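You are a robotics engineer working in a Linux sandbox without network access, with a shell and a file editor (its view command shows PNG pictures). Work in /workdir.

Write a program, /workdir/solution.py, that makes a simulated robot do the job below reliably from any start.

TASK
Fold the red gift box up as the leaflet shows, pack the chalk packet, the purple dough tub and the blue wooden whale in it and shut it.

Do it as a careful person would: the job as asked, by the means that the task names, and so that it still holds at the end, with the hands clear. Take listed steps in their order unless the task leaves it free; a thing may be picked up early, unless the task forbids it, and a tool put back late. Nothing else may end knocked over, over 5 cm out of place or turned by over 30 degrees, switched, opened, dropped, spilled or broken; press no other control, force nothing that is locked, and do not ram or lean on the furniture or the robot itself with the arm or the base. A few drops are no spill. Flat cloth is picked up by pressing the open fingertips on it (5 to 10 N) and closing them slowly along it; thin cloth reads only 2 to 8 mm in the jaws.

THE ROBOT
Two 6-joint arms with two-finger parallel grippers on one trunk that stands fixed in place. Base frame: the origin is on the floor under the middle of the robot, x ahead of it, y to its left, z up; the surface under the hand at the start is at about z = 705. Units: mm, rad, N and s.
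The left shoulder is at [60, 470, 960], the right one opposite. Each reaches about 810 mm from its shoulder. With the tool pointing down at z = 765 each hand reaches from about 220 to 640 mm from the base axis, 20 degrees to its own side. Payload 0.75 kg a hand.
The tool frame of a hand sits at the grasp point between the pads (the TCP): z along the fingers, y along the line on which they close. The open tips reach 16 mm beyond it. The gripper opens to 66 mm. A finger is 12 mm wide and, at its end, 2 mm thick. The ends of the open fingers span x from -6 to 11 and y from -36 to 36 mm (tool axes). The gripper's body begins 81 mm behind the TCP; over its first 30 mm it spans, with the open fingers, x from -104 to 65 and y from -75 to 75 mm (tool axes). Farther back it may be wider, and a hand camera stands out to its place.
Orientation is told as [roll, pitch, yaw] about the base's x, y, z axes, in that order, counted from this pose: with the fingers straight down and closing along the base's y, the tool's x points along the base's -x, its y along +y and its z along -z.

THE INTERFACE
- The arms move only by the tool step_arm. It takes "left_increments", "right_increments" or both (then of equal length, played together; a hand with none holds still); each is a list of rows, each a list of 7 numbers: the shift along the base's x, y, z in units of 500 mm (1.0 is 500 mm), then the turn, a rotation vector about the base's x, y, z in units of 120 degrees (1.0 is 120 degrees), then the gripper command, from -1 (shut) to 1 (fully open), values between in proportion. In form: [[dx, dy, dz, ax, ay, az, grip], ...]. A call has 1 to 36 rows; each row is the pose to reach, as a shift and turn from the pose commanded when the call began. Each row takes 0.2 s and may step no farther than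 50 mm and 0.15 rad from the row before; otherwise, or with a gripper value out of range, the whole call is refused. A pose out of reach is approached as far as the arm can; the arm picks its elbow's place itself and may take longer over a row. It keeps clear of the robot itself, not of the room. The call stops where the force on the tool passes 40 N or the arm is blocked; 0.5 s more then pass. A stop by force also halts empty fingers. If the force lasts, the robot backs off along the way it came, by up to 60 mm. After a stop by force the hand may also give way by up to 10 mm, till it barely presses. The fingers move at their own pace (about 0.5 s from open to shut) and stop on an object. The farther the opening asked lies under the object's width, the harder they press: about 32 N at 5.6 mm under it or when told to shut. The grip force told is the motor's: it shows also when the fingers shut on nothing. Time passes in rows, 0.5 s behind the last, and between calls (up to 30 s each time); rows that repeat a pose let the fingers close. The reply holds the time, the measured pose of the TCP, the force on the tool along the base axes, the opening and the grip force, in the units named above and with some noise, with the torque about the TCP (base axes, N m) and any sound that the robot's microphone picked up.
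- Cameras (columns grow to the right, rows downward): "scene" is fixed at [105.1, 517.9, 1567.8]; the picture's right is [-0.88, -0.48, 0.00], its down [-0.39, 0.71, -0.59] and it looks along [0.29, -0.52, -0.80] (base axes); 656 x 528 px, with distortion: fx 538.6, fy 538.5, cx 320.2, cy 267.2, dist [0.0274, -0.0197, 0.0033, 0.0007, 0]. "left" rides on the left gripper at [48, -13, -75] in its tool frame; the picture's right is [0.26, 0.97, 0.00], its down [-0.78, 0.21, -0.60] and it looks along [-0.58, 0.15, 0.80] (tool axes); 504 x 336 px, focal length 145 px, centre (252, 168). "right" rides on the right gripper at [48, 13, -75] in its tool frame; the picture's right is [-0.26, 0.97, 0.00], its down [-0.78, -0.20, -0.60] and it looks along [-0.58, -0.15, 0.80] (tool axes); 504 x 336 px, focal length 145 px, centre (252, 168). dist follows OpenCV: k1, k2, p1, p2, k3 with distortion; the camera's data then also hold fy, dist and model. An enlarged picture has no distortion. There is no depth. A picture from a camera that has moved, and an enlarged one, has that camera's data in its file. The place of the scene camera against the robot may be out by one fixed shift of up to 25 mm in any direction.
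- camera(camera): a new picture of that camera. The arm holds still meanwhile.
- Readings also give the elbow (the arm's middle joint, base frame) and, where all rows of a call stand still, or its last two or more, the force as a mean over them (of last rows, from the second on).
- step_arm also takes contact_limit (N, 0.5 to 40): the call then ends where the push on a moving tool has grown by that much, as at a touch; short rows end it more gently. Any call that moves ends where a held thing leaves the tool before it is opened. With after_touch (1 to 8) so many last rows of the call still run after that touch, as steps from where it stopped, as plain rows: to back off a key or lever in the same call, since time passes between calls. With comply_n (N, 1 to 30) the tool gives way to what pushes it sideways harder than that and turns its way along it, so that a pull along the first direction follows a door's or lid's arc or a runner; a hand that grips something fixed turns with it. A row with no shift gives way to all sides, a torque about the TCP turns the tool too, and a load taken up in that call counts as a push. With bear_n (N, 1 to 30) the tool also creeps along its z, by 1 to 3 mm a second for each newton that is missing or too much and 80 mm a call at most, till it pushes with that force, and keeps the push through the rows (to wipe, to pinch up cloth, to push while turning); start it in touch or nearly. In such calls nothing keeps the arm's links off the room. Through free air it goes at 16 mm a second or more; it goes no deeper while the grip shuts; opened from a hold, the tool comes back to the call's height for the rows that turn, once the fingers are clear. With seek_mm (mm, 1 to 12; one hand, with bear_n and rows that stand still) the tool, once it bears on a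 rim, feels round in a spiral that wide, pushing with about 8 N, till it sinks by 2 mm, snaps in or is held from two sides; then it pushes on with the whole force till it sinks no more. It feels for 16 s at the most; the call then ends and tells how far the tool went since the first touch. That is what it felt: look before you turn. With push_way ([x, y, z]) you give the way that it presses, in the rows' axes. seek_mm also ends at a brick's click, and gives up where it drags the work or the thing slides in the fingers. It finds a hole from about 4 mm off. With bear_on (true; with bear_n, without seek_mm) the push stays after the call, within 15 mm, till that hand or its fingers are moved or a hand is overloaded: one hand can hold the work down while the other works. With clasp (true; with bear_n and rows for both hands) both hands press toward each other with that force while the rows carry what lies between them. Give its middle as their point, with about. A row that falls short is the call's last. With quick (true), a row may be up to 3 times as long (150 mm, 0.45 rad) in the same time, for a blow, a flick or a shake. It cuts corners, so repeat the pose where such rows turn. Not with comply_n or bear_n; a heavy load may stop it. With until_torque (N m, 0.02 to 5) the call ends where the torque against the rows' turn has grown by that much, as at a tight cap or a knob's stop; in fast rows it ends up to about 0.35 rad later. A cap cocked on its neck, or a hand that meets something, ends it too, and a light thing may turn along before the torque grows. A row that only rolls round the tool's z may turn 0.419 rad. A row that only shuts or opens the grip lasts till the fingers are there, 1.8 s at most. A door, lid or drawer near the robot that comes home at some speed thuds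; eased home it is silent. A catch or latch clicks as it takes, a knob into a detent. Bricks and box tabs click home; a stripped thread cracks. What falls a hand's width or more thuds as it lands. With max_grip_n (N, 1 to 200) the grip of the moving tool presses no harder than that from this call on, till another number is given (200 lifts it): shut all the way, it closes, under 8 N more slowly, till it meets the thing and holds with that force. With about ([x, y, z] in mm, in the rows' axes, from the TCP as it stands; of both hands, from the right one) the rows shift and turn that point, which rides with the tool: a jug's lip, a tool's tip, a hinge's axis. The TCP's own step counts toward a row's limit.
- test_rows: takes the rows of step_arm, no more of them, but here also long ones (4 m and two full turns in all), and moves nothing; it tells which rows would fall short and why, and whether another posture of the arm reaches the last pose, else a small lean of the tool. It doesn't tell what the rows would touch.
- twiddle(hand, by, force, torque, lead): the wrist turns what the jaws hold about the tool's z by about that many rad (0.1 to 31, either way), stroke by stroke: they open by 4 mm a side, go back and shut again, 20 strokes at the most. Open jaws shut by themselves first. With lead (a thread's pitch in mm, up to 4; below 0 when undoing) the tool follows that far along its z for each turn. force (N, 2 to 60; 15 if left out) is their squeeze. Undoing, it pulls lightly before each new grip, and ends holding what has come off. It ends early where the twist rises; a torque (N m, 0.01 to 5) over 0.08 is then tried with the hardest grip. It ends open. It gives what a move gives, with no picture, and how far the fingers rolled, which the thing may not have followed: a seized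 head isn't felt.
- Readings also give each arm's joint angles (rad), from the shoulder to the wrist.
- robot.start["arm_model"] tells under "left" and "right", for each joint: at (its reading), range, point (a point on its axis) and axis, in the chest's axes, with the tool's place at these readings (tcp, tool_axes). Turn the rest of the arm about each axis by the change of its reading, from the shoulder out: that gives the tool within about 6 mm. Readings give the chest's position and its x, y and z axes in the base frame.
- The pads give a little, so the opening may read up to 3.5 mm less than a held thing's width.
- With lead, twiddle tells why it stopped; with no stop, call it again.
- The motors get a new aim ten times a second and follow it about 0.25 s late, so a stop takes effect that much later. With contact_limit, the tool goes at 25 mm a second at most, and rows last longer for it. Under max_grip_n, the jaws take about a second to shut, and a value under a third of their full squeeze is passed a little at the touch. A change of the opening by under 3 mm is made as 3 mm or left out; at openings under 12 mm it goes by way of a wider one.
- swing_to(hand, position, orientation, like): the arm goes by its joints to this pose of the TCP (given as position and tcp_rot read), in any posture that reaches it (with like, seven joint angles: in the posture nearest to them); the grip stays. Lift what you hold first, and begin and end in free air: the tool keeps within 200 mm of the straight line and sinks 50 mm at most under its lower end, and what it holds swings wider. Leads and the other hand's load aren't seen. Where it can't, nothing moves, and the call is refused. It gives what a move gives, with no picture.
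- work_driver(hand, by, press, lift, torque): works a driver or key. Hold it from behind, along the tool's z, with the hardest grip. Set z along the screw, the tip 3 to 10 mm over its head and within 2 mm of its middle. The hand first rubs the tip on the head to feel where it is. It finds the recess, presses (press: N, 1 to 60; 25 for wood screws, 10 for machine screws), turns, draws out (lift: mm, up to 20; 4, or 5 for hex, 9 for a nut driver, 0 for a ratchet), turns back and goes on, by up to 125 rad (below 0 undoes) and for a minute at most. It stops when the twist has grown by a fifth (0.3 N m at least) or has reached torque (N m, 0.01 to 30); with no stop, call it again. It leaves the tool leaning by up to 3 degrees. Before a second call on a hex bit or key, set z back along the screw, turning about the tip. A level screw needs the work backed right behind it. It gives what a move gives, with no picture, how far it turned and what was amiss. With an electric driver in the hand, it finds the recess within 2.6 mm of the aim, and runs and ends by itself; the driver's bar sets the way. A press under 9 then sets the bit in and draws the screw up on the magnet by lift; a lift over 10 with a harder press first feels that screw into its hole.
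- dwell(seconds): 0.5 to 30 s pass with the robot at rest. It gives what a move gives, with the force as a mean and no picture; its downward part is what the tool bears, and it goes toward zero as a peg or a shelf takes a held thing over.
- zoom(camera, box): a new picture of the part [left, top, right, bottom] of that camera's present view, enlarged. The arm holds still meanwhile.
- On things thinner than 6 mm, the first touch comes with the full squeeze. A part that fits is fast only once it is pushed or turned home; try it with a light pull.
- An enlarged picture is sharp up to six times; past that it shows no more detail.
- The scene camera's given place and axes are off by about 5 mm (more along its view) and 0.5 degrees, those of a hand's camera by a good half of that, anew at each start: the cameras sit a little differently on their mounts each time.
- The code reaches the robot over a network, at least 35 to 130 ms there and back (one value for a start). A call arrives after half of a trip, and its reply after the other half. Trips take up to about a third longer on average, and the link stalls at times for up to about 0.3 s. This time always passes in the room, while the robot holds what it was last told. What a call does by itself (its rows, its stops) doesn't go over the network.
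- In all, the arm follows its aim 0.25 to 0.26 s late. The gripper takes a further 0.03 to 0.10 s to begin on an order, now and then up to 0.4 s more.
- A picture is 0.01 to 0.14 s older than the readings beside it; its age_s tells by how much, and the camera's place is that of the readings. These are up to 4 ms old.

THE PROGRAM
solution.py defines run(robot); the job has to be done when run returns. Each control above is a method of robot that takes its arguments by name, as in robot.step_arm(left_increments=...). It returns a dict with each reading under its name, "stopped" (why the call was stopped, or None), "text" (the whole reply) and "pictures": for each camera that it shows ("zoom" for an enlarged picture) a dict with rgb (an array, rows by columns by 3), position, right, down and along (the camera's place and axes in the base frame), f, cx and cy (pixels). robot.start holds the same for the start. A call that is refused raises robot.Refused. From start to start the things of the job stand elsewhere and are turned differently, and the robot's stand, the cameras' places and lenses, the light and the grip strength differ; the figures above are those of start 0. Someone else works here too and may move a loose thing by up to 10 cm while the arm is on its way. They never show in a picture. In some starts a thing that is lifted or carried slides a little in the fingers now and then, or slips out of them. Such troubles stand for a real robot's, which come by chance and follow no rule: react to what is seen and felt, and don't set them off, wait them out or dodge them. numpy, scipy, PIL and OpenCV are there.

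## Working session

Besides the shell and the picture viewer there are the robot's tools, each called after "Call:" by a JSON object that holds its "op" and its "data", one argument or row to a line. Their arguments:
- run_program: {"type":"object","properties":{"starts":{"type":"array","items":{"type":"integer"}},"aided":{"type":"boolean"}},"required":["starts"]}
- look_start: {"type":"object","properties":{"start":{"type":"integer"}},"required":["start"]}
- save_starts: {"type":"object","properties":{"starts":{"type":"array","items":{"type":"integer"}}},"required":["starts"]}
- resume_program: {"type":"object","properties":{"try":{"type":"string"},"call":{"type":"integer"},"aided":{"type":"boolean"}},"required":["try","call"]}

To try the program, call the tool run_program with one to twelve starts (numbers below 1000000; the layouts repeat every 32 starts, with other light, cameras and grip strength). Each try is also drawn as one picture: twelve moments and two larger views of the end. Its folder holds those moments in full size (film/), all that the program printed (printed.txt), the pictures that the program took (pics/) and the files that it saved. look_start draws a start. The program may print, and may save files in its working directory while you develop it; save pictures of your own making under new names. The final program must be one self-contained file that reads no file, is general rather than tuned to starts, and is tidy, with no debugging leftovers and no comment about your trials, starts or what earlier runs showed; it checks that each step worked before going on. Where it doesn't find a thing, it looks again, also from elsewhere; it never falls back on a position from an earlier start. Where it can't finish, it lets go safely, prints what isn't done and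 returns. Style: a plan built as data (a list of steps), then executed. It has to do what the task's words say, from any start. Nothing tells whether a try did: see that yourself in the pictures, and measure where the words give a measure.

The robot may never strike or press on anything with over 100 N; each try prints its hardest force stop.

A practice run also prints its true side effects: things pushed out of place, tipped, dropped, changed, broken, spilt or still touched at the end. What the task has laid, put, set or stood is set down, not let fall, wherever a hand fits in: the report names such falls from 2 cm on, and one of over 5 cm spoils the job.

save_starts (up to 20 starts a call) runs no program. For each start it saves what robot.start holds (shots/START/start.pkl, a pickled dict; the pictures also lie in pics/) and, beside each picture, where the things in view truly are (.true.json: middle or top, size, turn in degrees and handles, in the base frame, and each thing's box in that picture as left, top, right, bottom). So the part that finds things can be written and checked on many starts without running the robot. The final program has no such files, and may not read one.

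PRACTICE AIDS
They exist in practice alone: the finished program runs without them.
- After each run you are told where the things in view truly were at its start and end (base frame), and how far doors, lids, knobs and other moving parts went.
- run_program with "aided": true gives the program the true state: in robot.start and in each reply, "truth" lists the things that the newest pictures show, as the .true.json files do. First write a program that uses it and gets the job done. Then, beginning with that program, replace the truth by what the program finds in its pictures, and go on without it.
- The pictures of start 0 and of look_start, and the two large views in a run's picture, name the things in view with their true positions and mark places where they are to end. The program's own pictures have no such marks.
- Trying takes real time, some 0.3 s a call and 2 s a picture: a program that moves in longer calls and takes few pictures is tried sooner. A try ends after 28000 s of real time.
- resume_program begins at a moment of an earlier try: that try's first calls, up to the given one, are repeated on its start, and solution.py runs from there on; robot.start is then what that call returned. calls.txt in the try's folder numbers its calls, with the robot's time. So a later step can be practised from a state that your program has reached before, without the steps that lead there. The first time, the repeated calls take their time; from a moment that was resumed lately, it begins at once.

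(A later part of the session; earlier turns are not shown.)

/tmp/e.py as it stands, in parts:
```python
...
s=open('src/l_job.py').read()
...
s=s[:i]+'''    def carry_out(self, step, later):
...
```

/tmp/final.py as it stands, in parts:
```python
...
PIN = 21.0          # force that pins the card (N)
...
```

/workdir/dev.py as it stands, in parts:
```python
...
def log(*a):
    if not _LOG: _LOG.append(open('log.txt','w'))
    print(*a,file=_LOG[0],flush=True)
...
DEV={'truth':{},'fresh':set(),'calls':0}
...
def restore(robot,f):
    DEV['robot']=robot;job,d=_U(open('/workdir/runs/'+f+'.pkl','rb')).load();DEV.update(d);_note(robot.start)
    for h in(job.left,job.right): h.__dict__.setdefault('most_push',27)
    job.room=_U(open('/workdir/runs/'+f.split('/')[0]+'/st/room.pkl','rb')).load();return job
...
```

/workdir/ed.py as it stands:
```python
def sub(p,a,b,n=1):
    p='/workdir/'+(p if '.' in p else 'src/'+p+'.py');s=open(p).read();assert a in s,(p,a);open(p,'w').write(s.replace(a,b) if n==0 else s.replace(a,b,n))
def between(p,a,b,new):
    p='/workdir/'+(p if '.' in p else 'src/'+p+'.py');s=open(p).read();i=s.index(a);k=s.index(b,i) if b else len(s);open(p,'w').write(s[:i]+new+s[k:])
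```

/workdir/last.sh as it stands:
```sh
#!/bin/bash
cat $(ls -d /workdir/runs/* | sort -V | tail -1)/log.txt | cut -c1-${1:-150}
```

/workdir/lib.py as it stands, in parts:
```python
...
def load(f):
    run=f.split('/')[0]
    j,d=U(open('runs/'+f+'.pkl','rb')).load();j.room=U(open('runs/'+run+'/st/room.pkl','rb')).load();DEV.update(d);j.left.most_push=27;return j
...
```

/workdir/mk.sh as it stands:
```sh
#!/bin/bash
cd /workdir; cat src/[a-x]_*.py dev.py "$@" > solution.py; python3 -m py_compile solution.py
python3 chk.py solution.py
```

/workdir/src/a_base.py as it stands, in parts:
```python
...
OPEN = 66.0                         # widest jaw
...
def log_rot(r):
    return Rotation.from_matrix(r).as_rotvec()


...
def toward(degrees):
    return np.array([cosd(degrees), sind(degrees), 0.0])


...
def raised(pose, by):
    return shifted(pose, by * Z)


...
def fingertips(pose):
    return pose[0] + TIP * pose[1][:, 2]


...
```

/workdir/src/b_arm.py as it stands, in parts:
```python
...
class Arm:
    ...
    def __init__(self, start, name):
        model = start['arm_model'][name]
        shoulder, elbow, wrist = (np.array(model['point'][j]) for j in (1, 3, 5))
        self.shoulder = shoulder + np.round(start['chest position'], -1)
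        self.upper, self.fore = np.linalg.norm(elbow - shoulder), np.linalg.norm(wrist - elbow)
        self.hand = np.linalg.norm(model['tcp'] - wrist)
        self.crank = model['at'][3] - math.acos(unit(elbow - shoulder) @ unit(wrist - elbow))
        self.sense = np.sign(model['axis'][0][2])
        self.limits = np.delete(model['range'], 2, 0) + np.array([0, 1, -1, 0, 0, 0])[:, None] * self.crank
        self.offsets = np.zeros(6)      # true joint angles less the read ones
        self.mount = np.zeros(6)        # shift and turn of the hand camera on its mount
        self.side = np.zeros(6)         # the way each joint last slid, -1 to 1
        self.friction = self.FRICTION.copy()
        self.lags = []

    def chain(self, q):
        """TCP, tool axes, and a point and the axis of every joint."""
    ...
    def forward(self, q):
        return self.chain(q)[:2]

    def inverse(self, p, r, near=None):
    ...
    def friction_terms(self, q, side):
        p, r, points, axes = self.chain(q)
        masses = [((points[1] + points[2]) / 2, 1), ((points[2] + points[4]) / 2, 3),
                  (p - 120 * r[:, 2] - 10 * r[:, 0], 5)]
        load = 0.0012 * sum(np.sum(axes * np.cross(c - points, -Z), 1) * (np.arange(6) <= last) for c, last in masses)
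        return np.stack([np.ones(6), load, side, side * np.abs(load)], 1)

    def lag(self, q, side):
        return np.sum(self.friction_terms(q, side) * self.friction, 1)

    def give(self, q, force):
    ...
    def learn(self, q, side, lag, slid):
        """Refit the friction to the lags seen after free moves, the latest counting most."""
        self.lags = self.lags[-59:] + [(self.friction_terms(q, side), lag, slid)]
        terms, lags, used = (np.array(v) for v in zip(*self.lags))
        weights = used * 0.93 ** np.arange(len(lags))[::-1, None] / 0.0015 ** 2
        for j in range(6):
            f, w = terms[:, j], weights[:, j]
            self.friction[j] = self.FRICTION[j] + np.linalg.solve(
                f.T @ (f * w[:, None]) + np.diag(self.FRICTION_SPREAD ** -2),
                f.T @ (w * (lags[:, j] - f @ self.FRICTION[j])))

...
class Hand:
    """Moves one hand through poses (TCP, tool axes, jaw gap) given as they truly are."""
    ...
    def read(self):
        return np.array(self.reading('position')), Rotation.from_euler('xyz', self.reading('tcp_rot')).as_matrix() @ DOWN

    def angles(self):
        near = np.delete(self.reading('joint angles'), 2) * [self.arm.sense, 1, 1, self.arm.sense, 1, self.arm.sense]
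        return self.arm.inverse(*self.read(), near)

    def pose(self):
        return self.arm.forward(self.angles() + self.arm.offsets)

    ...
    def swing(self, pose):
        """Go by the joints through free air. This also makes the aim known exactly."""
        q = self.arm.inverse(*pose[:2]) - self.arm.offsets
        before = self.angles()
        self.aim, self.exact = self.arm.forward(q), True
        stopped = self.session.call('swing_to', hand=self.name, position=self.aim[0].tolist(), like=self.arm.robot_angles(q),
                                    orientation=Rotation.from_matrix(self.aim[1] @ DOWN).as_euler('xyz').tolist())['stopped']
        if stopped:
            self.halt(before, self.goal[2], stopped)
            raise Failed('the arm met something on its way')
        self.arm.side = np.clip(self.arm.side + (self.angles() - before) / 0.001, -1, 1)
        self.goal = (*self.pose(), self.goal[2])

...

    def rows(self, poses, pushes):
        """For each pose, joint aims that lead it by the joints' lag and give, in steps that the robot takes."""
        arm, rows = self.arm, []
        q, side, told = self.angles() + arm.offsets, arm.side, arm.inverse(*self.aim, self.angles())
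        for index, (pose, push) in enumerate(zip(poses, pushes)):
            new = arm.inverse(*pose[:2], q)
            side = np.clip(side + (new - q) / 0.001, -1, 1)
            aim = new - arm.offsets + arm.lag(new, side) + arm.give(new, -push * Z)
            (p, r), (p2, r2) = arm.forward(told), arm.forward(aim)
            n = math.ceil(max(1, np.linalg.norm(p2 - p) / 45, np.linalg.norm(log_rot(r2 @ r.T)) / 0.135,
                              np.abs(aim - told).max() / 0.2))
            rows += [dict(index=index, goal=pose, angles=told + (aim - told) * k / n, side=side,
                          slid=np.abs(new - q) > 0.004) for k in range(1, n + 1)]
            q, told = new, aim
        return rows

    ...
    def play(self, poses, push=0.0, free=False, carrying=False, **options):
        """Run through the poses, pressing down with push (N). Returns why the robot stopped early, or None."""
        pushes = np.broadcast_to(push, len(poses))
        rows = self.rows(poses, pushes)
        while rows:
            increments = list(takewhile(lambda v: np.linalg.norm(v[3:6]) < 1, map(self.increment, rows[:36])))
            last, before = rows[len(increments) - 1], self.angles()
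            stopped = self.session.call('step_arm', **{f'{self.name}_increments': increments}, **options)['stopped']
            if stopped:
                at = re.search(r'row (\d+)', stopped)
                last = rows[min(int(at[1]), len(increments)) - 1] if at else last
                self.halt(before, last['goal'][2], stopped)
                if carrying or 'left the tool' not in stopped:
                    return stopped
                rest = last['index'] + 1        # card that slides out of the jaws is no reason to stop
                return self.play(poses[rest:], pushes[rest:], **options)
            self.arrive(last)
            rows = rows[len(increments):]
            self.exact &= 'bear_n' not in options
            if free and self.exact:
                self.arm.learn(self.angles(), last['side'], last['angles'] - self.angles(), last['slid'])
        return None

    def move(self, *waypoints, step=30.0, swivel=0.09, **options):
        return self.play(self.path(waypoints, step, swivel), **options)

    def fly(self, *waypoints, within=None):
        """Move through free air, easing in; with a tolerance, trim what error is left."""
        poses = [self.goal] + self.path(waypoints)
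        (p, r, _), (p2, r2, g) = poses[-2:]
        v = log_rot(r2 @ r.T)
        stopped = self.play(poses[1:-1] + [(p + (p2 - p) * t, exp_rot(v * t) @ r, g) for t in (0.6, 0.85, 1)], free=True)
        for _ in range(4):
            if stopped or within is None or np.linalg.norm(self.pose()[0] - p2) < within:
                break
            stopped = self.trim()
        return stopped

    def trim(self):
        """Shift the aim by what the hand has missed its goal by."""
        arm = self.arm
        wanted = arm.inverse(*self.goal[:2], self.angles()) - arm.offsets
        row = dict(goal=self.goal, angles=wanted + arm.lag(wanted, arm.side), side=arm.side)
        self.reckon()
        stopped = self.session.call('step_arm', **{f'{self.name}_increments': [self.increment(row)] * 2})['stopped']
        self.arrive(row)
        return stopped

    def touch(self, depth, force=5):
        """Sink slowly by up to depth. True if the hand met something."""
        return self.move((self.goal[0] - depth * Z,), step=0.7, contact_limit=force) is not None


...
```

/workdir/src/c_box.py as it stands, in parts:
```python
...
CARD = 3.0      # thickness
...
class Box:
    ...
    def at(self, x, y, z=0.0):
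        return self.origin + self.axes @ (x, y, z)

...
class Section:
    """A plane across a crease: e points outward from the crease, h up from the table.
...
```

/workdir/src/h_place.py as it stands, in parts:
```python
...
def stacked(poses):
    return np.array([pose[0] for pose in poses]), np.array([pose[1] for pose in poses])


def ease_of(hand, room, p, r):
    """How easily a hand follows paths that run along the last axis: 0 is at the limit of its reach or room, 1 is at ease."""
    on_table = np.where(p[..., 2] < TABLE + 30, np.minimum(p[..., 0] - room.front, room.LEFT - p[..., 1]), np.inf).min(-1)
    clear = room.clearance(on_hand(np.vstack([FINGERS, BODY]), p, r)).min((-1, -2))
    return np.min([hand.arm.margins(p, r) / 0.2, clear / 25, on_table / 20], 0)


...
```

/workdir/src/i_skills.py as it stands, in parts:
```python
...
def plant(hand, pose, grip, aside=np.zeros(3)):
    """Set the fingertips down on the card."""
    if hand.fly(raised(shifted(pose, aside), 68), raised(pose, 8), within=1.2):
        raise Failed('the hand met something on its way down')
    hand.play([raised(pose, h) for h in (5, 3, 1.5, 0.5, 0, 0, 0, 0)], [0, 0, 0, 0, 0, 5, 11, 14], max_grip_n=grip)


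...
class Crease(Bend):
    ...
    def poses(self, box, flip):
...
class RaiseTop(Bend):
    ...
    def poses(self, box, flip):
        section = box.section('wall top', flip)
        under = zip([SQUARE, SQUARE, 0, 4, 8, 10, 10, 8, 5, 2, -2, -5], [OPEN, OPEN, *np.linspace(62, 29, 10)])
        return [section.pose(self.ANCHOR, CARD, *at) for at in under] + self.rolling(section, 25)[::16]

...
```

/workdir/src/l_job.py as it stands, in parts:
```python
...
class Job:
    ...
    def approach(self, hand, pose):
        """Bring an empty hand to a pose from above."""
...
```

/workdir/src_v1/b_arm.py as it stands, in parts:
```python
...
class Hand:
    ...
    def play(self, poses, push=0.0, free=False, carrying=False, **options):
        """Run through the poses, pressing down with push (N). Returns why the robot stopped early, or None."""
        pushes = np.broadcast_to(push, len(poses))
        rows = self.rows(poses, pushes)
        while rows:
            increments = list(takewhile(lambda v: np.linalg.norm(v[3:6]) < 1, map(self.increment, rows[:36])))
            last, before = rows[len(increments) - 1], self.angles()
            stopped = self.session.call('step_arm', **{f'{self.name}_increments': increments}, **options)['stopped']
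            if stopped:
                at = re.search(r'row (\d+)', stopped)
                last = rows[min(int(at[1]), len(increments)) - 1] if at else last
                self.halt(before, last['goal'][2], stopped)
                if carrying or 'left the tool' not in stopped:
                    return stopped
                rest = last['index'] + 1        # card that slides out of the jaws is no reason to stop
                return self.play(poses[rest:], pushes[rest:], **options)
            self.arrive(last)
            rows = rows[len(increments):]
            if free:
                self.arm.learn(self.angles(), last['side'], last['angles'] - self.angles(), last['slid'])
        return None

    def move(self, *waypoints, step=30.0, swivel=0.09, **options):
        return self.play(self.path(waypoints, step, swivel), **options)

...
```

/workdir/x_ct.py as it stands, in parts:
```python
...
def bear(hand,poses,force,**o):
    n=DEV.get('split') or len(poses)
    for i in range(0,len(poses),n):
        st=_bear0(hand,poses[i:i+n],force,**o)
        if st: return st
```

Call:
{"op": "resume_program", "data": {
  "try": "117_start5",
  "call": 71,
  "aided": true
}}

```text
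start 5: the program ran to its end; ended at 142 s after 32 calls; force stops 0; side effects: gift box is still touched; picture: runs/122_start5/film.png
truly, at the start (base frame, mm): red gift box middle [451.0, 171.0, 706.0], turned -174.0 degrees; chalk packet middle [473.0, -256.0, 720.0], turned -86.0 degrees; red gift box inside top [451.0, 169.0, 708.0], turned -174.0 degrees; purple dough tub middle [387.0, -264.0, 725.0], turned -91.0 degrees; blue wooden whale middle [304.0, -248.0, 720.0], turned -99.0 degrees; tray of presents middle [387.0, -254.0, 712.0], turned -91.0 degrees; red gift box lid flap middle [481.0, -120.0, 706.0], turned to 0.0 degrees (shut 90.0, open 0.0); red gift box right lid wing middle [366.0, -42.0, 706.0], turned to 0.0 degrees (shut 90.0, open 0.0); red gift box lid middle [472.0, -28.0, 706.0], turned to 0.0 degrees (shut 90.0, open 0.0); blue stacking ring middle [585.0, -120.0, 714.0], turned -90.0 degrees; red gift box right back ear middle [345.0, 57.0, 706.0], turned to 0.0 degrees (shut 90.0, open 0.0); blue cylinder block middle [608.0, -243.0, 724.0], turned -73.0 degrees; red gift box right side middle [335.0, 159.0, 706.0], turned to 0.0 degrees (shut 90.0, open 0.0); red cube block middle [630.0, -190.0, 721.0], turned -90.0 degrees; red gift box back wall middle [462.0, 69.0, 706.0], turned to -0.0 degrees (shut 90.0, open 0.0); red gift box left lid wing middle [578.0, -20.0, 706.0], turned to 0.0 degrees (shut 90.0, open 0.0)
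truly, at the end (base frame, mm): red gift box middle [419.0, 191.0, 706.0], turned -174.0 degrees; chalk packet middle [473.0, -256.0, 720.0], turned -86.0 degrees; red gift box inside top [419.0, 190.0, 708.0], turned -174.0 degrees; purple dough tub middle [387.0, -264.0, 725.0], turned -91.0 degrees; blue wooden whale middle [304.0, -248.0, 720.0], turned -99.0 degrees; red gift box left side middle [536.0, 204.0, 707.0], turned to 0.1 degrees (shut 90.0, open 0.0); red gift box left front ear middle [524.0, 306.0, 707.0], turned to 0.0 degrees (shut 90.0, open 0.0); red gift box left back ear middle [547.0, 103.0, 707.0], turned to 0.2 degrees (shut 90.0, open 0.0); red gift box front wall middle [408.0, 293.0, 707.0], turned to 0.1 degrees (shut 90.0, open 0.0); red gift box back wall middle [431.0, 90.0, 706.0], turned to 0.1 degrees (shut 90.0, open 0.0); red gift box wall top middle [405.0, 322.0, 707.0], turned to -0.0 degrees (shut 90.0, open 0.0); gift box leaflet middle [700.0, 268.0, 838.0], turned -85.0 degrees; red gift box inner wall middle [402.0, 350.0, 707.0], turned to -0.0 degrees (shut 90.0, open 0.0); red gift box left lid wing middle [548.0, 2.0, 707.0], turned to 0.0 degrees (shut 90.0, open 0.0); left birch drawer middle [381.0, 94.0, 591.0], slid to 0.0 (shut 0.0, open 304.0); red gift box lid middle [441.0, -7.0, 707.0], turned to -0.1 degrees (shut 90.0, open 0.0)
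truly, parts that move: red gift box lid flap turns from 90 (shut) to 0 (open) degrees: 0 at the start, 0 to 0 on the way, 0 at the end; red gift box right lid wing turns from 90 (shut) to 0 (open) degrees: 0 at the start, 0 to 0.1 on the way, 0.1 at the end; red gift box lid turns from 90 (shut) to 0 (open) degrees: 0 at the start, -0.1 to 0 on the way, -0.1 at the end; red gift box right back ear turns from 90 (shut) to 0 (open) degrees: 0 at the start, 0 to 0.2 on the way, 0.2 at the end; red gift box right side turns from 90 (shut) to 0 (open) degrees: 0 at the start, 0 to 0.2 on the way, 0.2 at the end; red gift box back wall turns from 90 (shut) to 0 (open) degrees: -0 at the start, -0 to 0.1 on the way, 0.1 at the end; red gift box left lid wing turns from 90 (shut) to 0 (open) degrees: 0 at the start, 0 to 0 on the way, 0 at the end; red gift box inner wall turns from 90 (shut) to 0 (open) degrees: -0 at the start, -0 to -0 on the way, -0 at the end
```

```bash
cd /workdir && ./last.sh 200
```

```text
 move [ 446.  165. -175.] [ 406.  185. -175.] 3
  l 74 0.98  447,165/-174 [-3 -5  0] 
  S 86 0.98  414,186/-174 [-5 -5  0] 
 try 1 ease 1.0 0.0 60.0
  l 89 0.99  414,186/-174 [-5 -4  0] 
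      miss [ 0.8 -0.4  6.9] lag [ -4.8  -8.9   8.7  -5.   -0.3 -21.2] side [-1.  1.  1. -1. -1. -1.] model [ -4.1  -4.7   4.3  -6.8  -2.  -21.3] [ 1. -2. -0.]
[[ -0.3   0.    3.8   0. ]
 [ -1.4 -10.    4.8   3.9]
 [ -0.8 -15.5   9.    7.4]
 [  2.5  -5.3   9.3   0.6]
 [  2.7  -4.3   4.7   0.3]
 [ -6.5  -3.5  14.8   0.4]] [-0.5  1.2  0.9  0.   1.1  1. ]
      miss [2.8 1.9 5.7] lag [ -5.9  -2.2   2.1  -2.    6.3 -18.8] side [-1.   1.   1.   0.8 -1.  -0.7] model [ -4.1  -4.7   4.3   9.8  -2.  -17.5] [ 1. -0.  1.]
      miss [ 5.7 -0.7  9.2] lag [ -6.3  -1.9  -2.9 -12.3   0.2 -26.4] side [-1.  1. -1. -1.  1. -1.] model [ -4.1  -4.8 -20.8  -6.8   7.4 -21.3] [-4.  2.  1.]
      miss [2.5 0.5 3.1] lag [ -6.3   1.2  -1.7  -9.6  10.9 -22. ] side [-1.  1.  1. -1. -1. -1.] model [ -4.1  -4.7   4.3  -6.8  -2.  -21.3] [1. 0. 0.]
      miss [ 4.4 -0.4  6. ] lag [ -6.6   1.1 -11.6  -9.4   5.3 -22.8] side [-1.  1. -1. -1.  1. -1.] model [ -4.1  -4.8 -20.8  -6.8   7.4 -21.3] [-2.  2. -0.]
      miss [3.1 0.3 2.9] lag [ -7.5   3.8  -2.3  -6.4  11.9 -24.7] side [-1.  1.  1. -1. -1. -1.] model [ -4.1  -4.7   4.3  -6.8  -2.  -21.3] [ 4. -2.  8.]
      miss [3.  0.5 2.7] lag [ -7.7   5.9 -13.   -3.3   7.8 -24.6] side [-1.   1.  -1.  -0.6  1.  -1. ] model [ -4.1  -4.7 -20.7  -3.    7.4 -21.3] [-5.  2.  3.]
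      miss [2.7 0.7 2.6] lag [ -7.9  17.9   9.8  -5.7  12.7 -23.3] side [-1.  1.  1. -1.  1. -1.] model [ -4.1  -4.7   4.3  -6.8   7.4 -21.3] [ 7. -4. 10.]
      miss [2.9 0.5 2.6] lag [ -7.7  21.5  -5.6   2.   11.4 -23.2] side [-1.   1.  -0.5 -0.2  1.  -1. ] model [ -4.1  -4.7 -15.1   0.8   7.4 -21.3] [ 0. -0. 13.]
      miss [2.9 0.3 2.6] lag [ -4.9  27.    5.6   1.7  10.5 -18.4] side [-1.   1.   0.   0.6  1.  -1. ] model [ -4.1  -4.7  -7.8   8.5   7.4 -21.3] [-1.  1. 21.]
```

```bash
cd /workdir && cat > t.py <<'E'
exec(open('lib.py').read())
import glob
for f in ['117_start5/st/71','117_start7/st/419']:
    j=load(f);a=j.left.arm
    print(f,len(a.lags));print(a.friction*1000)
    for t,lag,slid in a.lags[-16:]:
        print(' | '.join('%5.2f %2d %5.1f%s'%(t[k,1],round(t[k,2]),lag[k]*1000,' ' if slid[k] else '*') for k in (0,1,2,4)))
E
python3 t.py
```

```text
117_start5/st/71 7
[[ -0.3   0.    3.8   0. ]
 [ -1.3 -10.8   5.1   3.8]
 [ -0.8 -15.6   9.    7.4]
 [  2.6  -5.8   9.4   0.6]
 [  0.6  -0.8   7.3   0.1]
 [ -6.7  -3.9  14.9   0.4]]
 0.00  1   2.7* |  0.90  1  -5.0  |  0.53  1   1.0* |  0.02 -1  -7.0 
 0.00 -1  -5.8* |  0.92  1  -3.5  |  0.44 -1 -13.1* | -0.00  1   4.0*
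 0.00  1   1.5  |  0.91  1  -4.9* |  0.44  1  -0.8* |  0.01 -1  -0.6*
 0.00 -1  -4.1* |  1.24  1  -3.1  |  0.49 -1 -21.8  | -0.01  1   8.7 
 0.00  1   5.0  |  0.99  1  -1.3* |  0.41  1  -7.4* | -0.02  1   3.3*
 0.00 -1  -4.2  |  1.13  1  -4.7* |  0.46 -1 -13.1* | -0.01  1   2.1*
 0.00 -1  -9.3* |  0.78 -1 -25.5* |  0.33  1   5.6  |  0.00  1   4.6*
117_start7/st/419 33
[[ -0.    0.    3.6   0. ]
 [ -1.8 -10.9   3.9   3.8]
 [ -0.5  -9.1   6.    5. ]
 [  1.4   0.1   6.   -0. ]
 [ -0.5  -1.9   4.7   0.4]
 [ -2.3  -0.4   7.8   0. ]]
 0.00  1   4.0* |  0.75  1  -5.9  |  0.23 -1 -11.9* |  0.01 -1  -0.4 
 0.00 -1   1.8* |  1.02  1  -5.0  |  0.35 -1 -14.3* |  0.01 -1  -4.1 
 0.00 -1  -1.9* |  0.90  1  -6.1  |  0.29 -1  -8.5* |  0.01 -1  -7.8 
 0.00 -1  -4.4* |  0.91  1  -5.6  |  0.29 -1 -11.5* |  0.01 -1  -5.2 
 0.00 -1  -3.4* |  0.91  1  -8.6  |  0.29 -1  -9.6* |  0.01 -1  -3.7 
 0.00 -1  -1.9* |  0.92  1  -1.5  |  0.30 -1 -13.4* |  0.01 -1  -6.5 
 0.00 -1  -3.4* |  0.91  1  -2.3  |  0.29 -1 -12.8* |  0.01 -1  -6.3 
 0.00 -1  -3.2* |  0.95  1  -5.4  |  0.31 -1  -8.9* |  0.01 -1 -11.4 
 0.00 -1  -0.4* |  0.89  1  -6.2* |  0.42  1   2.9* |  0.01 -1  -5.2 
 0.00 -1  -3.4* |  0.97  1  -5.3  |  0.32 -1  -9.8* |  0.01 -1  -6.7 
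 0.00 -1  -3.1* |  0.92  1  -5.5  |  0.43  1   4.6* |  0.01 -1  -9.0 
 0.00 -1  -1.2* |  0.98  1  -2.7  |  0.33 -1 -15.0* |  0.01 -1  -1.3 
 0.00 -1  -2.4* |  1.27  1 -11.0* |  0.50 -1  -5.2* | -0.01 -1  -7.8 
 0.00 -1  -1.5* |  1.29  1  -5.1  |  0.46  1  -3.4* | -0.01 -1   1.4 
 0.00 -1  -1.9* |  0.87  1  -4.9* |  0.40  1   3.7* | -0.01 -1  -8.8 
 0.00  1   5.2* |  0.94  1  -7.6  |  0.30 -1  -5.9* | -0.01 -1 -10.4 
```

```bash
cd /workdir && cp src/b_arm.py old_b_arm.py && python3 - <<'E'
from ed import *
sub('b_arm',"""        self.friction = self.FRICTION.copy()
        self.lags = []
""","""        self.friction = self.FRICTION.copy()
        self.lags = []
        self.extra = np.zeros((2, 6))   # lag beyond that, as seen hereabouts, for either way of sliding
""")
sub('b_arm',"""        return np.sum(self.friction_terms(q, side) * self.friction, 1)
""","""        return (np.sum(self.friction_terms(q, side) * self.friction, 1)
                + self.extra[0] * (1 - side) / 2 + self.extra[1] * (1 + side) / 2)
""")
sub('b_arm',"/ 0.0015 ** 2","/ 0.003 ** 2")
sub('b_arm',"""        self.aim, self.exact = self.arm.forward(q), True
""","""        self.aim, self.exact, self.arm.extra = self.arm.forward(q), True, np.zeros((2, 6))
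""")
sub('b_arm',"""        q, side, told = self.angles() + arm.offsets, arm.side, arm.inverse(*self.aim, self.angles())
""","""        q, side, told = self.angles() + arm.offsets, arm.side, arm.inverse(*self.aim, self.angles())
        if not trimming and np.linalg.norm(self.pose()[0] - self.goal[0]) < 2.5:
            q = arm.inverse(*self.goal[:2], q)      # so small a miss isn't worth reversing a joint
""")
sub('b_arm',"def rows(self, poses, pushes):","def rows(self, poses, pushes, trimming=False):")
sub('b_arm',"""            rows += [dict(index=index, goal=pose, angles=told + (aim - told) * k / n, side=side,
                          slid=np.abs(new - q) > 0.004) for k in range(1, n + 1)]
""","""            rows += [dict(index=index, goal=pose, angles=told + (aim - told) * k / n, side=side) for k in range(1, n + 1)]
""")
sub('b_arm',"        rows = self.rows(poses, pushes)\n        while rows:","        rows = self.rows(poses, pushes, free)\n        while rows:")
sub('b_arm',"""            if free and self.exact:
                self.arm.learn(self.angles(), last['side'], last['angles'] - self.angles(), last['slid'])
""","""            if free:
                q, side = self.angles(), last['side']
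                if self.exact:
                    self.arm.learn(q, side, last['angles'] - q, (q - before) * side > 0.006)
                self.arm.extra += (last['angles'] - q - self.arm.lag(q, side)) * [side < -0.9, side > 0.9]
""")
sub('b_arm',"            stopped = self.trim()\n","            stopped = self.play([self.goal] * 2, free=True)\n")
between('b_arm',"    def trim(self):","    def touch(","")
E
grep -n "def between" -A8 ed.py; grep -n "trim" src/*.py; sed -n '/def fly/,/def play_together/p' src/b_arm.py
cat > r.py <<'E'
_new=dict(rows=Hand.rows,play=Hand.play,fly=Hand.fly)
_ns=dict(globals());exec(open('/workdir/old_b_arm.py').read(),_ns)
_old={k:getattr(_ns['Hand'],k) for k in('rows','play','fly','trim')}
def run(robot):
    import copy
    n=int(open('/workdir/arg').read());j=restore(robot,'117_start%d/st/%s'%(n,sorted(int(f[:-4]) for f in os.listdir('/workdir/runs/117_start%d/st'%n) if f[0]!='r')[0]));h=j.left;h.arm.extra=np.zeros((2,6));keep=copy.deepcopy(h.arm)
    rng=np.random.default_rng(0);poses=[]
    while len(poses)<10:
        p=Section(j.box.at(rng.uniform(-80,80),rng.uniform(-100,150)),toward(rng.uniform(0,360)),Z,1).pose(0,CARD,0,OPEN,0)
        if ease_of(h,j.room,*stacked([p,raised(p,100)]))>0.6: poses.append(p)
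    for mode,fns in(('old',_old),('new',_new)):
        for k,f in fns.items(): setattr(Hand,k,f)
        h.arm=copy.deepcopy(keep);out=[]
        if mode=='old': h.arm.learn=partial(_ns['Arm'].learn,h.arm)
        for p in poses:
            j.approach(h,raised(p,110));c=DEV['calls'];plant(h,p,8,14*p[1][:,1]);bear(h,[p]*3,PIN)
            m=fingertips(h.pose())-fingertips(p);out.append('%.1f(%d)r%.1f'%(np.hypot(*m[:2]),DEV['calls']-c-3,np.degrees(log_rot(h.pose()[1]@p[1].T)@p[1][:,0])))
            h.move(raised(h.goal,40))
        log(mode,*out)
E
echo 5 > arg; ./mk.sh r.py; ls runs/117_start*/st | head -0; for n in 5 7 34; do ls runs/117_start$n/st | sort -n | sed -n 2p; done
```

```text
3:def between(p,a,b,new):
4-    p='/workdir/'+(p if '.' in p else 'src/'+p+'.py');s=open(p).read();i=s.index(a);k=s.index(b,i) if b else len(s);open(p,'w').write(s[:i]+new+s[k:])
src/b_arm.py:195:    def rows(self, poses, pushes, trimming=False):
src/b_arm.py:199:        if not trimming and np.linalg.norm(self.pose()[0] - self.goal[0]) < 2.5:
src/b_arm.py:262:        """Move through free air, easing in; with a tolerance, trim what error is left."""
src/i_skills.py:96:        trim = rolls[0] - roll
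src/i_skills.py:98:        bear(hand, [jaws(section.pose(anchor, CARD, rolls[0] + trim, max(gaps[0] + anchor - e, told)), told)
src/i_skills.py:103:                        for pull, roll, gap in np.add(rows + rows[-1:], (0, trim, hand.gap - gaps[0]))], PIN)
    def fly(self, *waypoints, within=None):
        """Move through free air, easing in; with a tolerance, trim what error is left."""
        poses = [self.goal] + self.path(waypoints)
        (p, r, _), (p2, r2, g) = poses[-2:]
        v = log_rot(r2 @ r.T)
        stopped = self.play(poses[1:-1] + [(p + (p2 - p) * t, exp_rot(v * t) @ r, g) for t in (0.6, 0.85, 1)], free=True)
        for _ in range(4):
            if stopped or within is None or np.linalg.norm(self.pose()[0] - p2) < within:
                break
            stopped = self.play([self.goal] * 2, free=True)
        return stopped

    def touch(self, depth, force=5):
        """Sink slowly by up to depth. True if the hand met something."""
        return self.move((self.goal[0] - depth * Z,), step=0.7, contact_limit=force) is not None


def play_together(tracks, **options):
71.pkl
71.pkl
70.pkl
```

Call:
{"op": "resume_program", "data": {
  "try": "117_start5",
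  "call": 71,
  "aided": true
}}

```text
start 5: the program ran to its end; ended at 347 s after 174 calls; force stops 0; side effects: none; picture: runs/123_start5/film.png
truly, at the start (base frame, mm): red gift box middle [451.0, 171.0, 706.0], turned -174.0 degrees; chalk packet middle [473.0, -256.0, 720.0], turned -86.0 degrees; red gift box inside top [451.0, 169.0, 708.0], turned -174.0 degrees; purple dough tub middle [387.0, -264.0, 725.0], turned -91.0 degrees; blue wooden whale middle [304.0, -248.0, 720.0], turned -99.0 degrees; tray of presents middle [387.0, -254.0, 712.0], turned -91.0 degrees; red gift box lid flap middle [481.0, -120.0, 706.0], turned to 0.0 degrees (shut 90.0, open 0.0); red gift box right lid wing middle [366.0, -42.0, 706.0], turned to 0.0 degrees (shut 90.0, open 0.0); red gift box lid middle [472.0, -28.0, 706.0], turned to 0.0 degrees (shut 90.0, open 0.0); blue stacking ring middle [585.0, -120.0, 714.0], turned -90.0 degrees; red gift box right back ear middle [345.0, 57.0, 706.0], turned to 0.0 degrees (shut 90.0, open 0.0); blue cylinder block middle [608.0, -243.0, 724.0], turned -73.0 degrees; red gift box right side middle [335.0, 159.0, 706.0], turned to 0.0 degrees (shut 90.0, open 0.0); red cube block middle [630.0, -190.0, 721.0], turned -90.0 degrees; red gift box back wall middle [462.0, 69.0, 706.0], turned to -0.0 degrees (shut 90.0, open 0.0); red gift box left lid wing middle [578.0, -20.0, 706.0], turned to 0.0 degrees (shut 90.0, open 0.0)
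truly, at the end (base frame, mm): red gift box middle [438.0, 186.0, 706.0], turned -175.0 degrees; chalk packet middle [473.0, -256.0, 720.0], turned -86.0 degrees; red gift box inside top [438.0, 185.0, 708.0], turned -175.0 degrees; purple dough tub middle [387.0, -264.0, 725.0], turned -91.0 degrees; blue wooden whale middle [304.0, -248.0, 720.0], turned -99.0 degrees; red gift box back wall middle [447.0, 84.0, 706.0], turned to 0.0 degrees (shut 90.0, open 0.0); red gift box left back ear middle [564.0, 95.0, 707.0], turned to 0.1 degrees (shut 90.0, open 0.0); red gift box left side middle [555.0, 197.0, 707.0], turned to 0.1 degrees (shut 90.0, open 0.0); red gift box lid middle [456.0, -12.0, 706.0], turned to -0.0 degrees (shut 90.0, open 0.0); red gift box right back ear middle [331.0, 74.0, 707.0], turned to 0.1 degrees (shut 90.0, open 0.0); red gift box right side middle [321.0, 176.0, 707.0], turned to 0.1 degrees (shut 90.0, open 0.0); red gift box left lid wing middle [562.0, -6.0, 707.0], turned to 0.1 degrees (shut 90.0, open 0.0); red gift box front wall middle [429.0, 288.0, 707.0], turned to 0.0 degrees (shut 90.0, open 0.0); red gift box left front ear middle [545.0, 299.0, 707.0], turned to 0.0 degrees (shut 90.0, open 0.0); left birch drawer middle [381.0, 94.0, 591.0], slid to 0.0 (shut 0.0, open 304.0); red gift box wall top middle [426.0, 317.0, 707.0], turned to 0.9 degrees (shut 90.0, open 0.0)
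truly, parts that move: red gift box lid flap turns from 90 (shut) to 0 (open) degrees: 0 at the start, 0 to 0 on the way, -0 at the end; red gift box right lid wing turns from 90 (shut) to 0 (open) degrees: 0 at the start, 0 to 0.2 on the way, 0.2 at the end; red gift box lid turns from 90 (shut) to 0 (open) degrees: 0 at the start, 0 to 0.1 on the way, -0 at the end; red gift box right back ear turns from 90 (shut) to 0 (open) degrees: 0 at the start, 0 to 0.1 on the way, 0.1 at the end; red gift box right side turns from 90 (shut) to 0 (open) degrees: 0 at the start, 0 to 0.1 on the way, 0.1 at the end; red gift box back wall turns from 90 (shut) to 0 (open) degrees: -0 at the start, -0 to 0.1 on the way, 0 at the end; red gift box left lid wing turns from 90 (shut) to 0 (open) degrees: 0 at the start, 0 to 0.1 on the way, 0.1 at the end; red gift box inner wall turns from 90 (shut) to 0 (open) degrees: -0 at the start, -0 to -0 on the way, -0 at the end
```

```bash
cd /workdir && ./last.sh 200
```

```text
old 8.9(2)r-0.5 1.6(4)r0.3 6.4(4)r-0.6 10.7(4)r-0.6 9.2(4)r-1.1 8.7(4)r-1.1 5.8(4)r-0.1 3.0(4)r-0.0 1.1(4)r-0.1 2.6(4)r0.0
new 3.1(2)r-0.4 3.7(4)r0.3 3.1(0)r-0.4 2.5(0)r0.0 1.4(4)r-0.2 2.6(4)r-0.2 1.1(0)r0.1 0.8(2)r0.0 2.0(0)r0.2 1.5(1)r0.4
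```

```bash
cd /workdir && echo 34 > arg
```

```text
(no output)
```

Call:
{"op": "resume_program", "data": {
  "try": "117_start34",
  "call": 70,
  "aided": true
}}

```text
start 34: the program ran to its end; ended at 344 s after 142 calls; force stops 0; side effects: none; picture: runs/124_start34/film.png
truly, at the start (base frame, mm): red gift box middle [489.0, 360.0, 706.0], turned 161.0 degrees; chalk packet middle [572.0, -105.0, 720.0], turned -92.0 degrees; red gift box inside top [488.0, 358.0, 708.0], turned 161.0 degrees; purple dough tub middle [486.0, -104.0, 725.0], turned -97.0 degrees; blue wooden whale middle [405.0, -79.0, 720.0], turned -105.0 degrees; dial middle [635.0, -760.0, 753.0], turned to 0.0 degrees (shut 0.0, open 355.0); kitchen timer middle [635.0, -760.0, 722.0], turned -100.0 degrees; sponge middle [635.0, -585.0, 721.0]; table lamp switch middle [761.0, -720.0, 797.0], slid to -0.0 (shut 0.0, open 2.0); red gift box right back ear middle [345.0, 301.0, 706.0], turned to 0.0 degrees (shut 90.0, open 0.0); right birch drawer middle [481.0, -599.0, 591.0], slid to 0.0 (shut 0.0, open 304.0); red gift box back wall middle [456.0, 263.0, 706.0], turned to -0.0 degrees (shut 90.0, open 0.0); red gift box right lid wing middle [323.0, 202.0, 706.0], turned to 0.0 degrees (shut 90.0, open 0.0); red gift box right side middle [378.0, 398.0, 706.0], turned to 0.0 degrees (shut 90.0, open 0.0); red gift box lid middle [425.0, 171.0, 706.0], turned to -0.0 degrees (shut 90.0, open 0.0); red gift box left back ear middle [567.0, 226.0, 706.0], turned to 0.0 degrees (shut 90.0, open 0.0)
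truly, at the end (base frame, mm): red gift box middle [480.0, 364.0, 707.0], turned 161.0 degrees; chalk packet middle [572.0, -105.0, 720.0], turned -92.0 degrees; red gift box inside top [479.0, 362.0, 708.0], turned 161.0 degrees; purple dough tub middle [486.0, -104.0, 725.0], turned -97.0 degrees; blue wooden whale middle [405.0, -79.0, 720.0], turned -105.0 degrees; red gift box back wall middle [446.0, 267.0, 707.0], turned to -0.0 degrees (shut 90.0, open 0.0); red gift box right side middle [369.0, 402.0, 707.0], turned to 0.1 degrees (shut 90.0, open 0.0); red gift box right back ear middle [336.0, 305.0, 707.0], turned to 0.1 degrees (shut 90.0, open 0.0); red gift box front wall middle [513.0, 460.0, 707.0], turned to 0.0 degrees (shut 90.0, open 0.0); red gift box left side middle [590.0, 326.0, 707.0], turned to 0.1 degrees (shut 90.0, open 0.0); red gift box right front ear middle [402.0, 499.0, 707.0], turned to 0.0 degrees (shut 90.0, open 0.0); red gift box left back ear middle [557.0, 229.0, 707.0], turned to 0.1 degrees (shut 90.0, open 0.0); red gift box wall top middle [522.0, 488.0, 707.0], turned to 0.0 degrees (shut 90.0, open 0.0); red gift box lid middle [415.0, 175.0, 706.0], turned to 0.0 degrees (shut 90.0, open 0.0); red gift box right lid wing middle [313.0, 207.0, 707.0], turned to 0.1 degrees (shut 90.0, open 0.0); red gift box inner wall middle [531.0, 515.0, 707.0], turned to 0.0 degrees (shut 90.0, open 0.0)
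truly, parts that move: dial turns from 0 (shut) to 355 (open) degrees: 0 at the start, 0 to 0 on the way, 0 at the end; table lamp switch slides from 0 (shut) to 2 (open) mm: -0 at the start, -0 to -0 on the way, -0 at the end; red gift box right back ear turns from 90 (shut) to 0 (open) degrees: 0 at the start, 0 to 0.1 on the way, 0.1 at the end; right birch drawer slides from 0 (shut) to 304 (open) mm: 0 at the start, 0 to 0 on the way, 0 at the end; red gift box back wall turns from 90 (shut) to 0 (open) degrees: -0 at the start, -0.1 to 0.1 on the way, -0 at the end; red gift box right lid wing turns from 90 (shut) to 0 (open) degrees: 0 at the start, 0 to 0.1 on the way, 0.1 at the end; red gift box right side turns from 90 (shut) to 0 (open) degrees: 0 at the start, 0 to 0.1 on the way, 0.1 at the end; red gift box lid turns from 90 (shut) to 0 (open) degrees: -0 at the start, -0.1 to 0.1 on the way, 0 at the end
```

```bash
cd /workdir && ./last.sh 200
```

```text
old 1.6(1)r-0.1 1.5(0)r-0.4 0.7(2)r0.1 0.7(0)r-0.1 2.8(4)r0.4 2.9(4)r-0.4 0.4(4)r0.0 1.3(0)r-0.3 2.0(2)r-0.1 0.8(0)r0.1
new 1.1(2)r-0.1 1.4(0)r-0.3 2.1(1)r0.3 1.2(0)r-0.1 3.1(0)r0.3 1.4(0)r-0.3 2.8(0)r0.1 3.5(2)r-0.7 1.3(0)r0.1 1.5(1)r0.1
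```

```bash
cd /workdir && python3 - <<'E'
import glob,re
for d in sorted(glob.glob('runs/117*')):
    L=[l for l in open(d+'/log.txt')];out=[];key=None
    for a,b in zip(L,L[1:]):
        m=re.match(r'== mark \d+ \d+ fold the (.*) t',a)
        if m: key=''.join(w[0] for w in m[1].split())
        if a.startswith('  S') and b.startswith('  S') and key:
            x,y=[re.search(r' %s=(-?\d+)/(-?\d+)'%key,l) for l in(a,b)]
            if x: out.append('%s %s:%s,%s(z%s)'%(key,x[2],x[1],y[1] if y else '~',re.search(r'(-?\d+)\]',b)[1]))
    print(d[9:],' | '.join(out))
E
```

```text
start0 ls 11:14,~(z-1) | ls 26:26,21(z0) | ls 57:53,~(z0) | rs 28:24,~(z0) | lfe 75:74,~(z2) | llw 34:29,~(z0) | rlw 32:23,30(z0)
start100 rs 25:26,26(z0) | rs 25:26,26(z0)
start18 ls 0:0,~(z-1) | ls 3:3,~(z-1) | ls 28:26,24(z0) | rs 26:21,~(z-1) | lbe 74:72,73(z-2) | lbe 74:73,~(z-1) | wt 27:55,55(z0) | rs 73:82,73(z2)
start33 ls 26:28,21(z-2) | ls 39:35,~(z-2) | rs 27:24,~(z0) | llw 33:23,28(z2) | rlw 30:26,~(z1)
start34 ls 13:16,~(z-1) | ls 26:27,20(z-1) | ls 54:52,~(z-1) | rs 28:24,~(z-2) | rfe 71:72,72(z-2) | rfe 71:72,72(z-2)
start5 ls 0:1,~(z-3) | ls 12:14,6(z-3) | ls 10:11,5(z-2) | ls 10:11,4(z-2) | ls 10:11,5(z-2) | ls 23:26,15(z-3) | ls 23:24,15(z-3) | ls 23:23,15(z-3) | ls 41:32,38(z-3)
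start60 ls 6:9,1(z-1) | ls 30:27,~(z-1)
start7 ls 22:23,19(z0) | ls 40:35,~(z0) | rs 28:26,~(z1) | rfe 64:72,61(z-1) | rfe 64:61,64(z-2) | llw 28:27,25(z2) | llw 48:43,~(z1) | rlw 36:32,~(z2)
```

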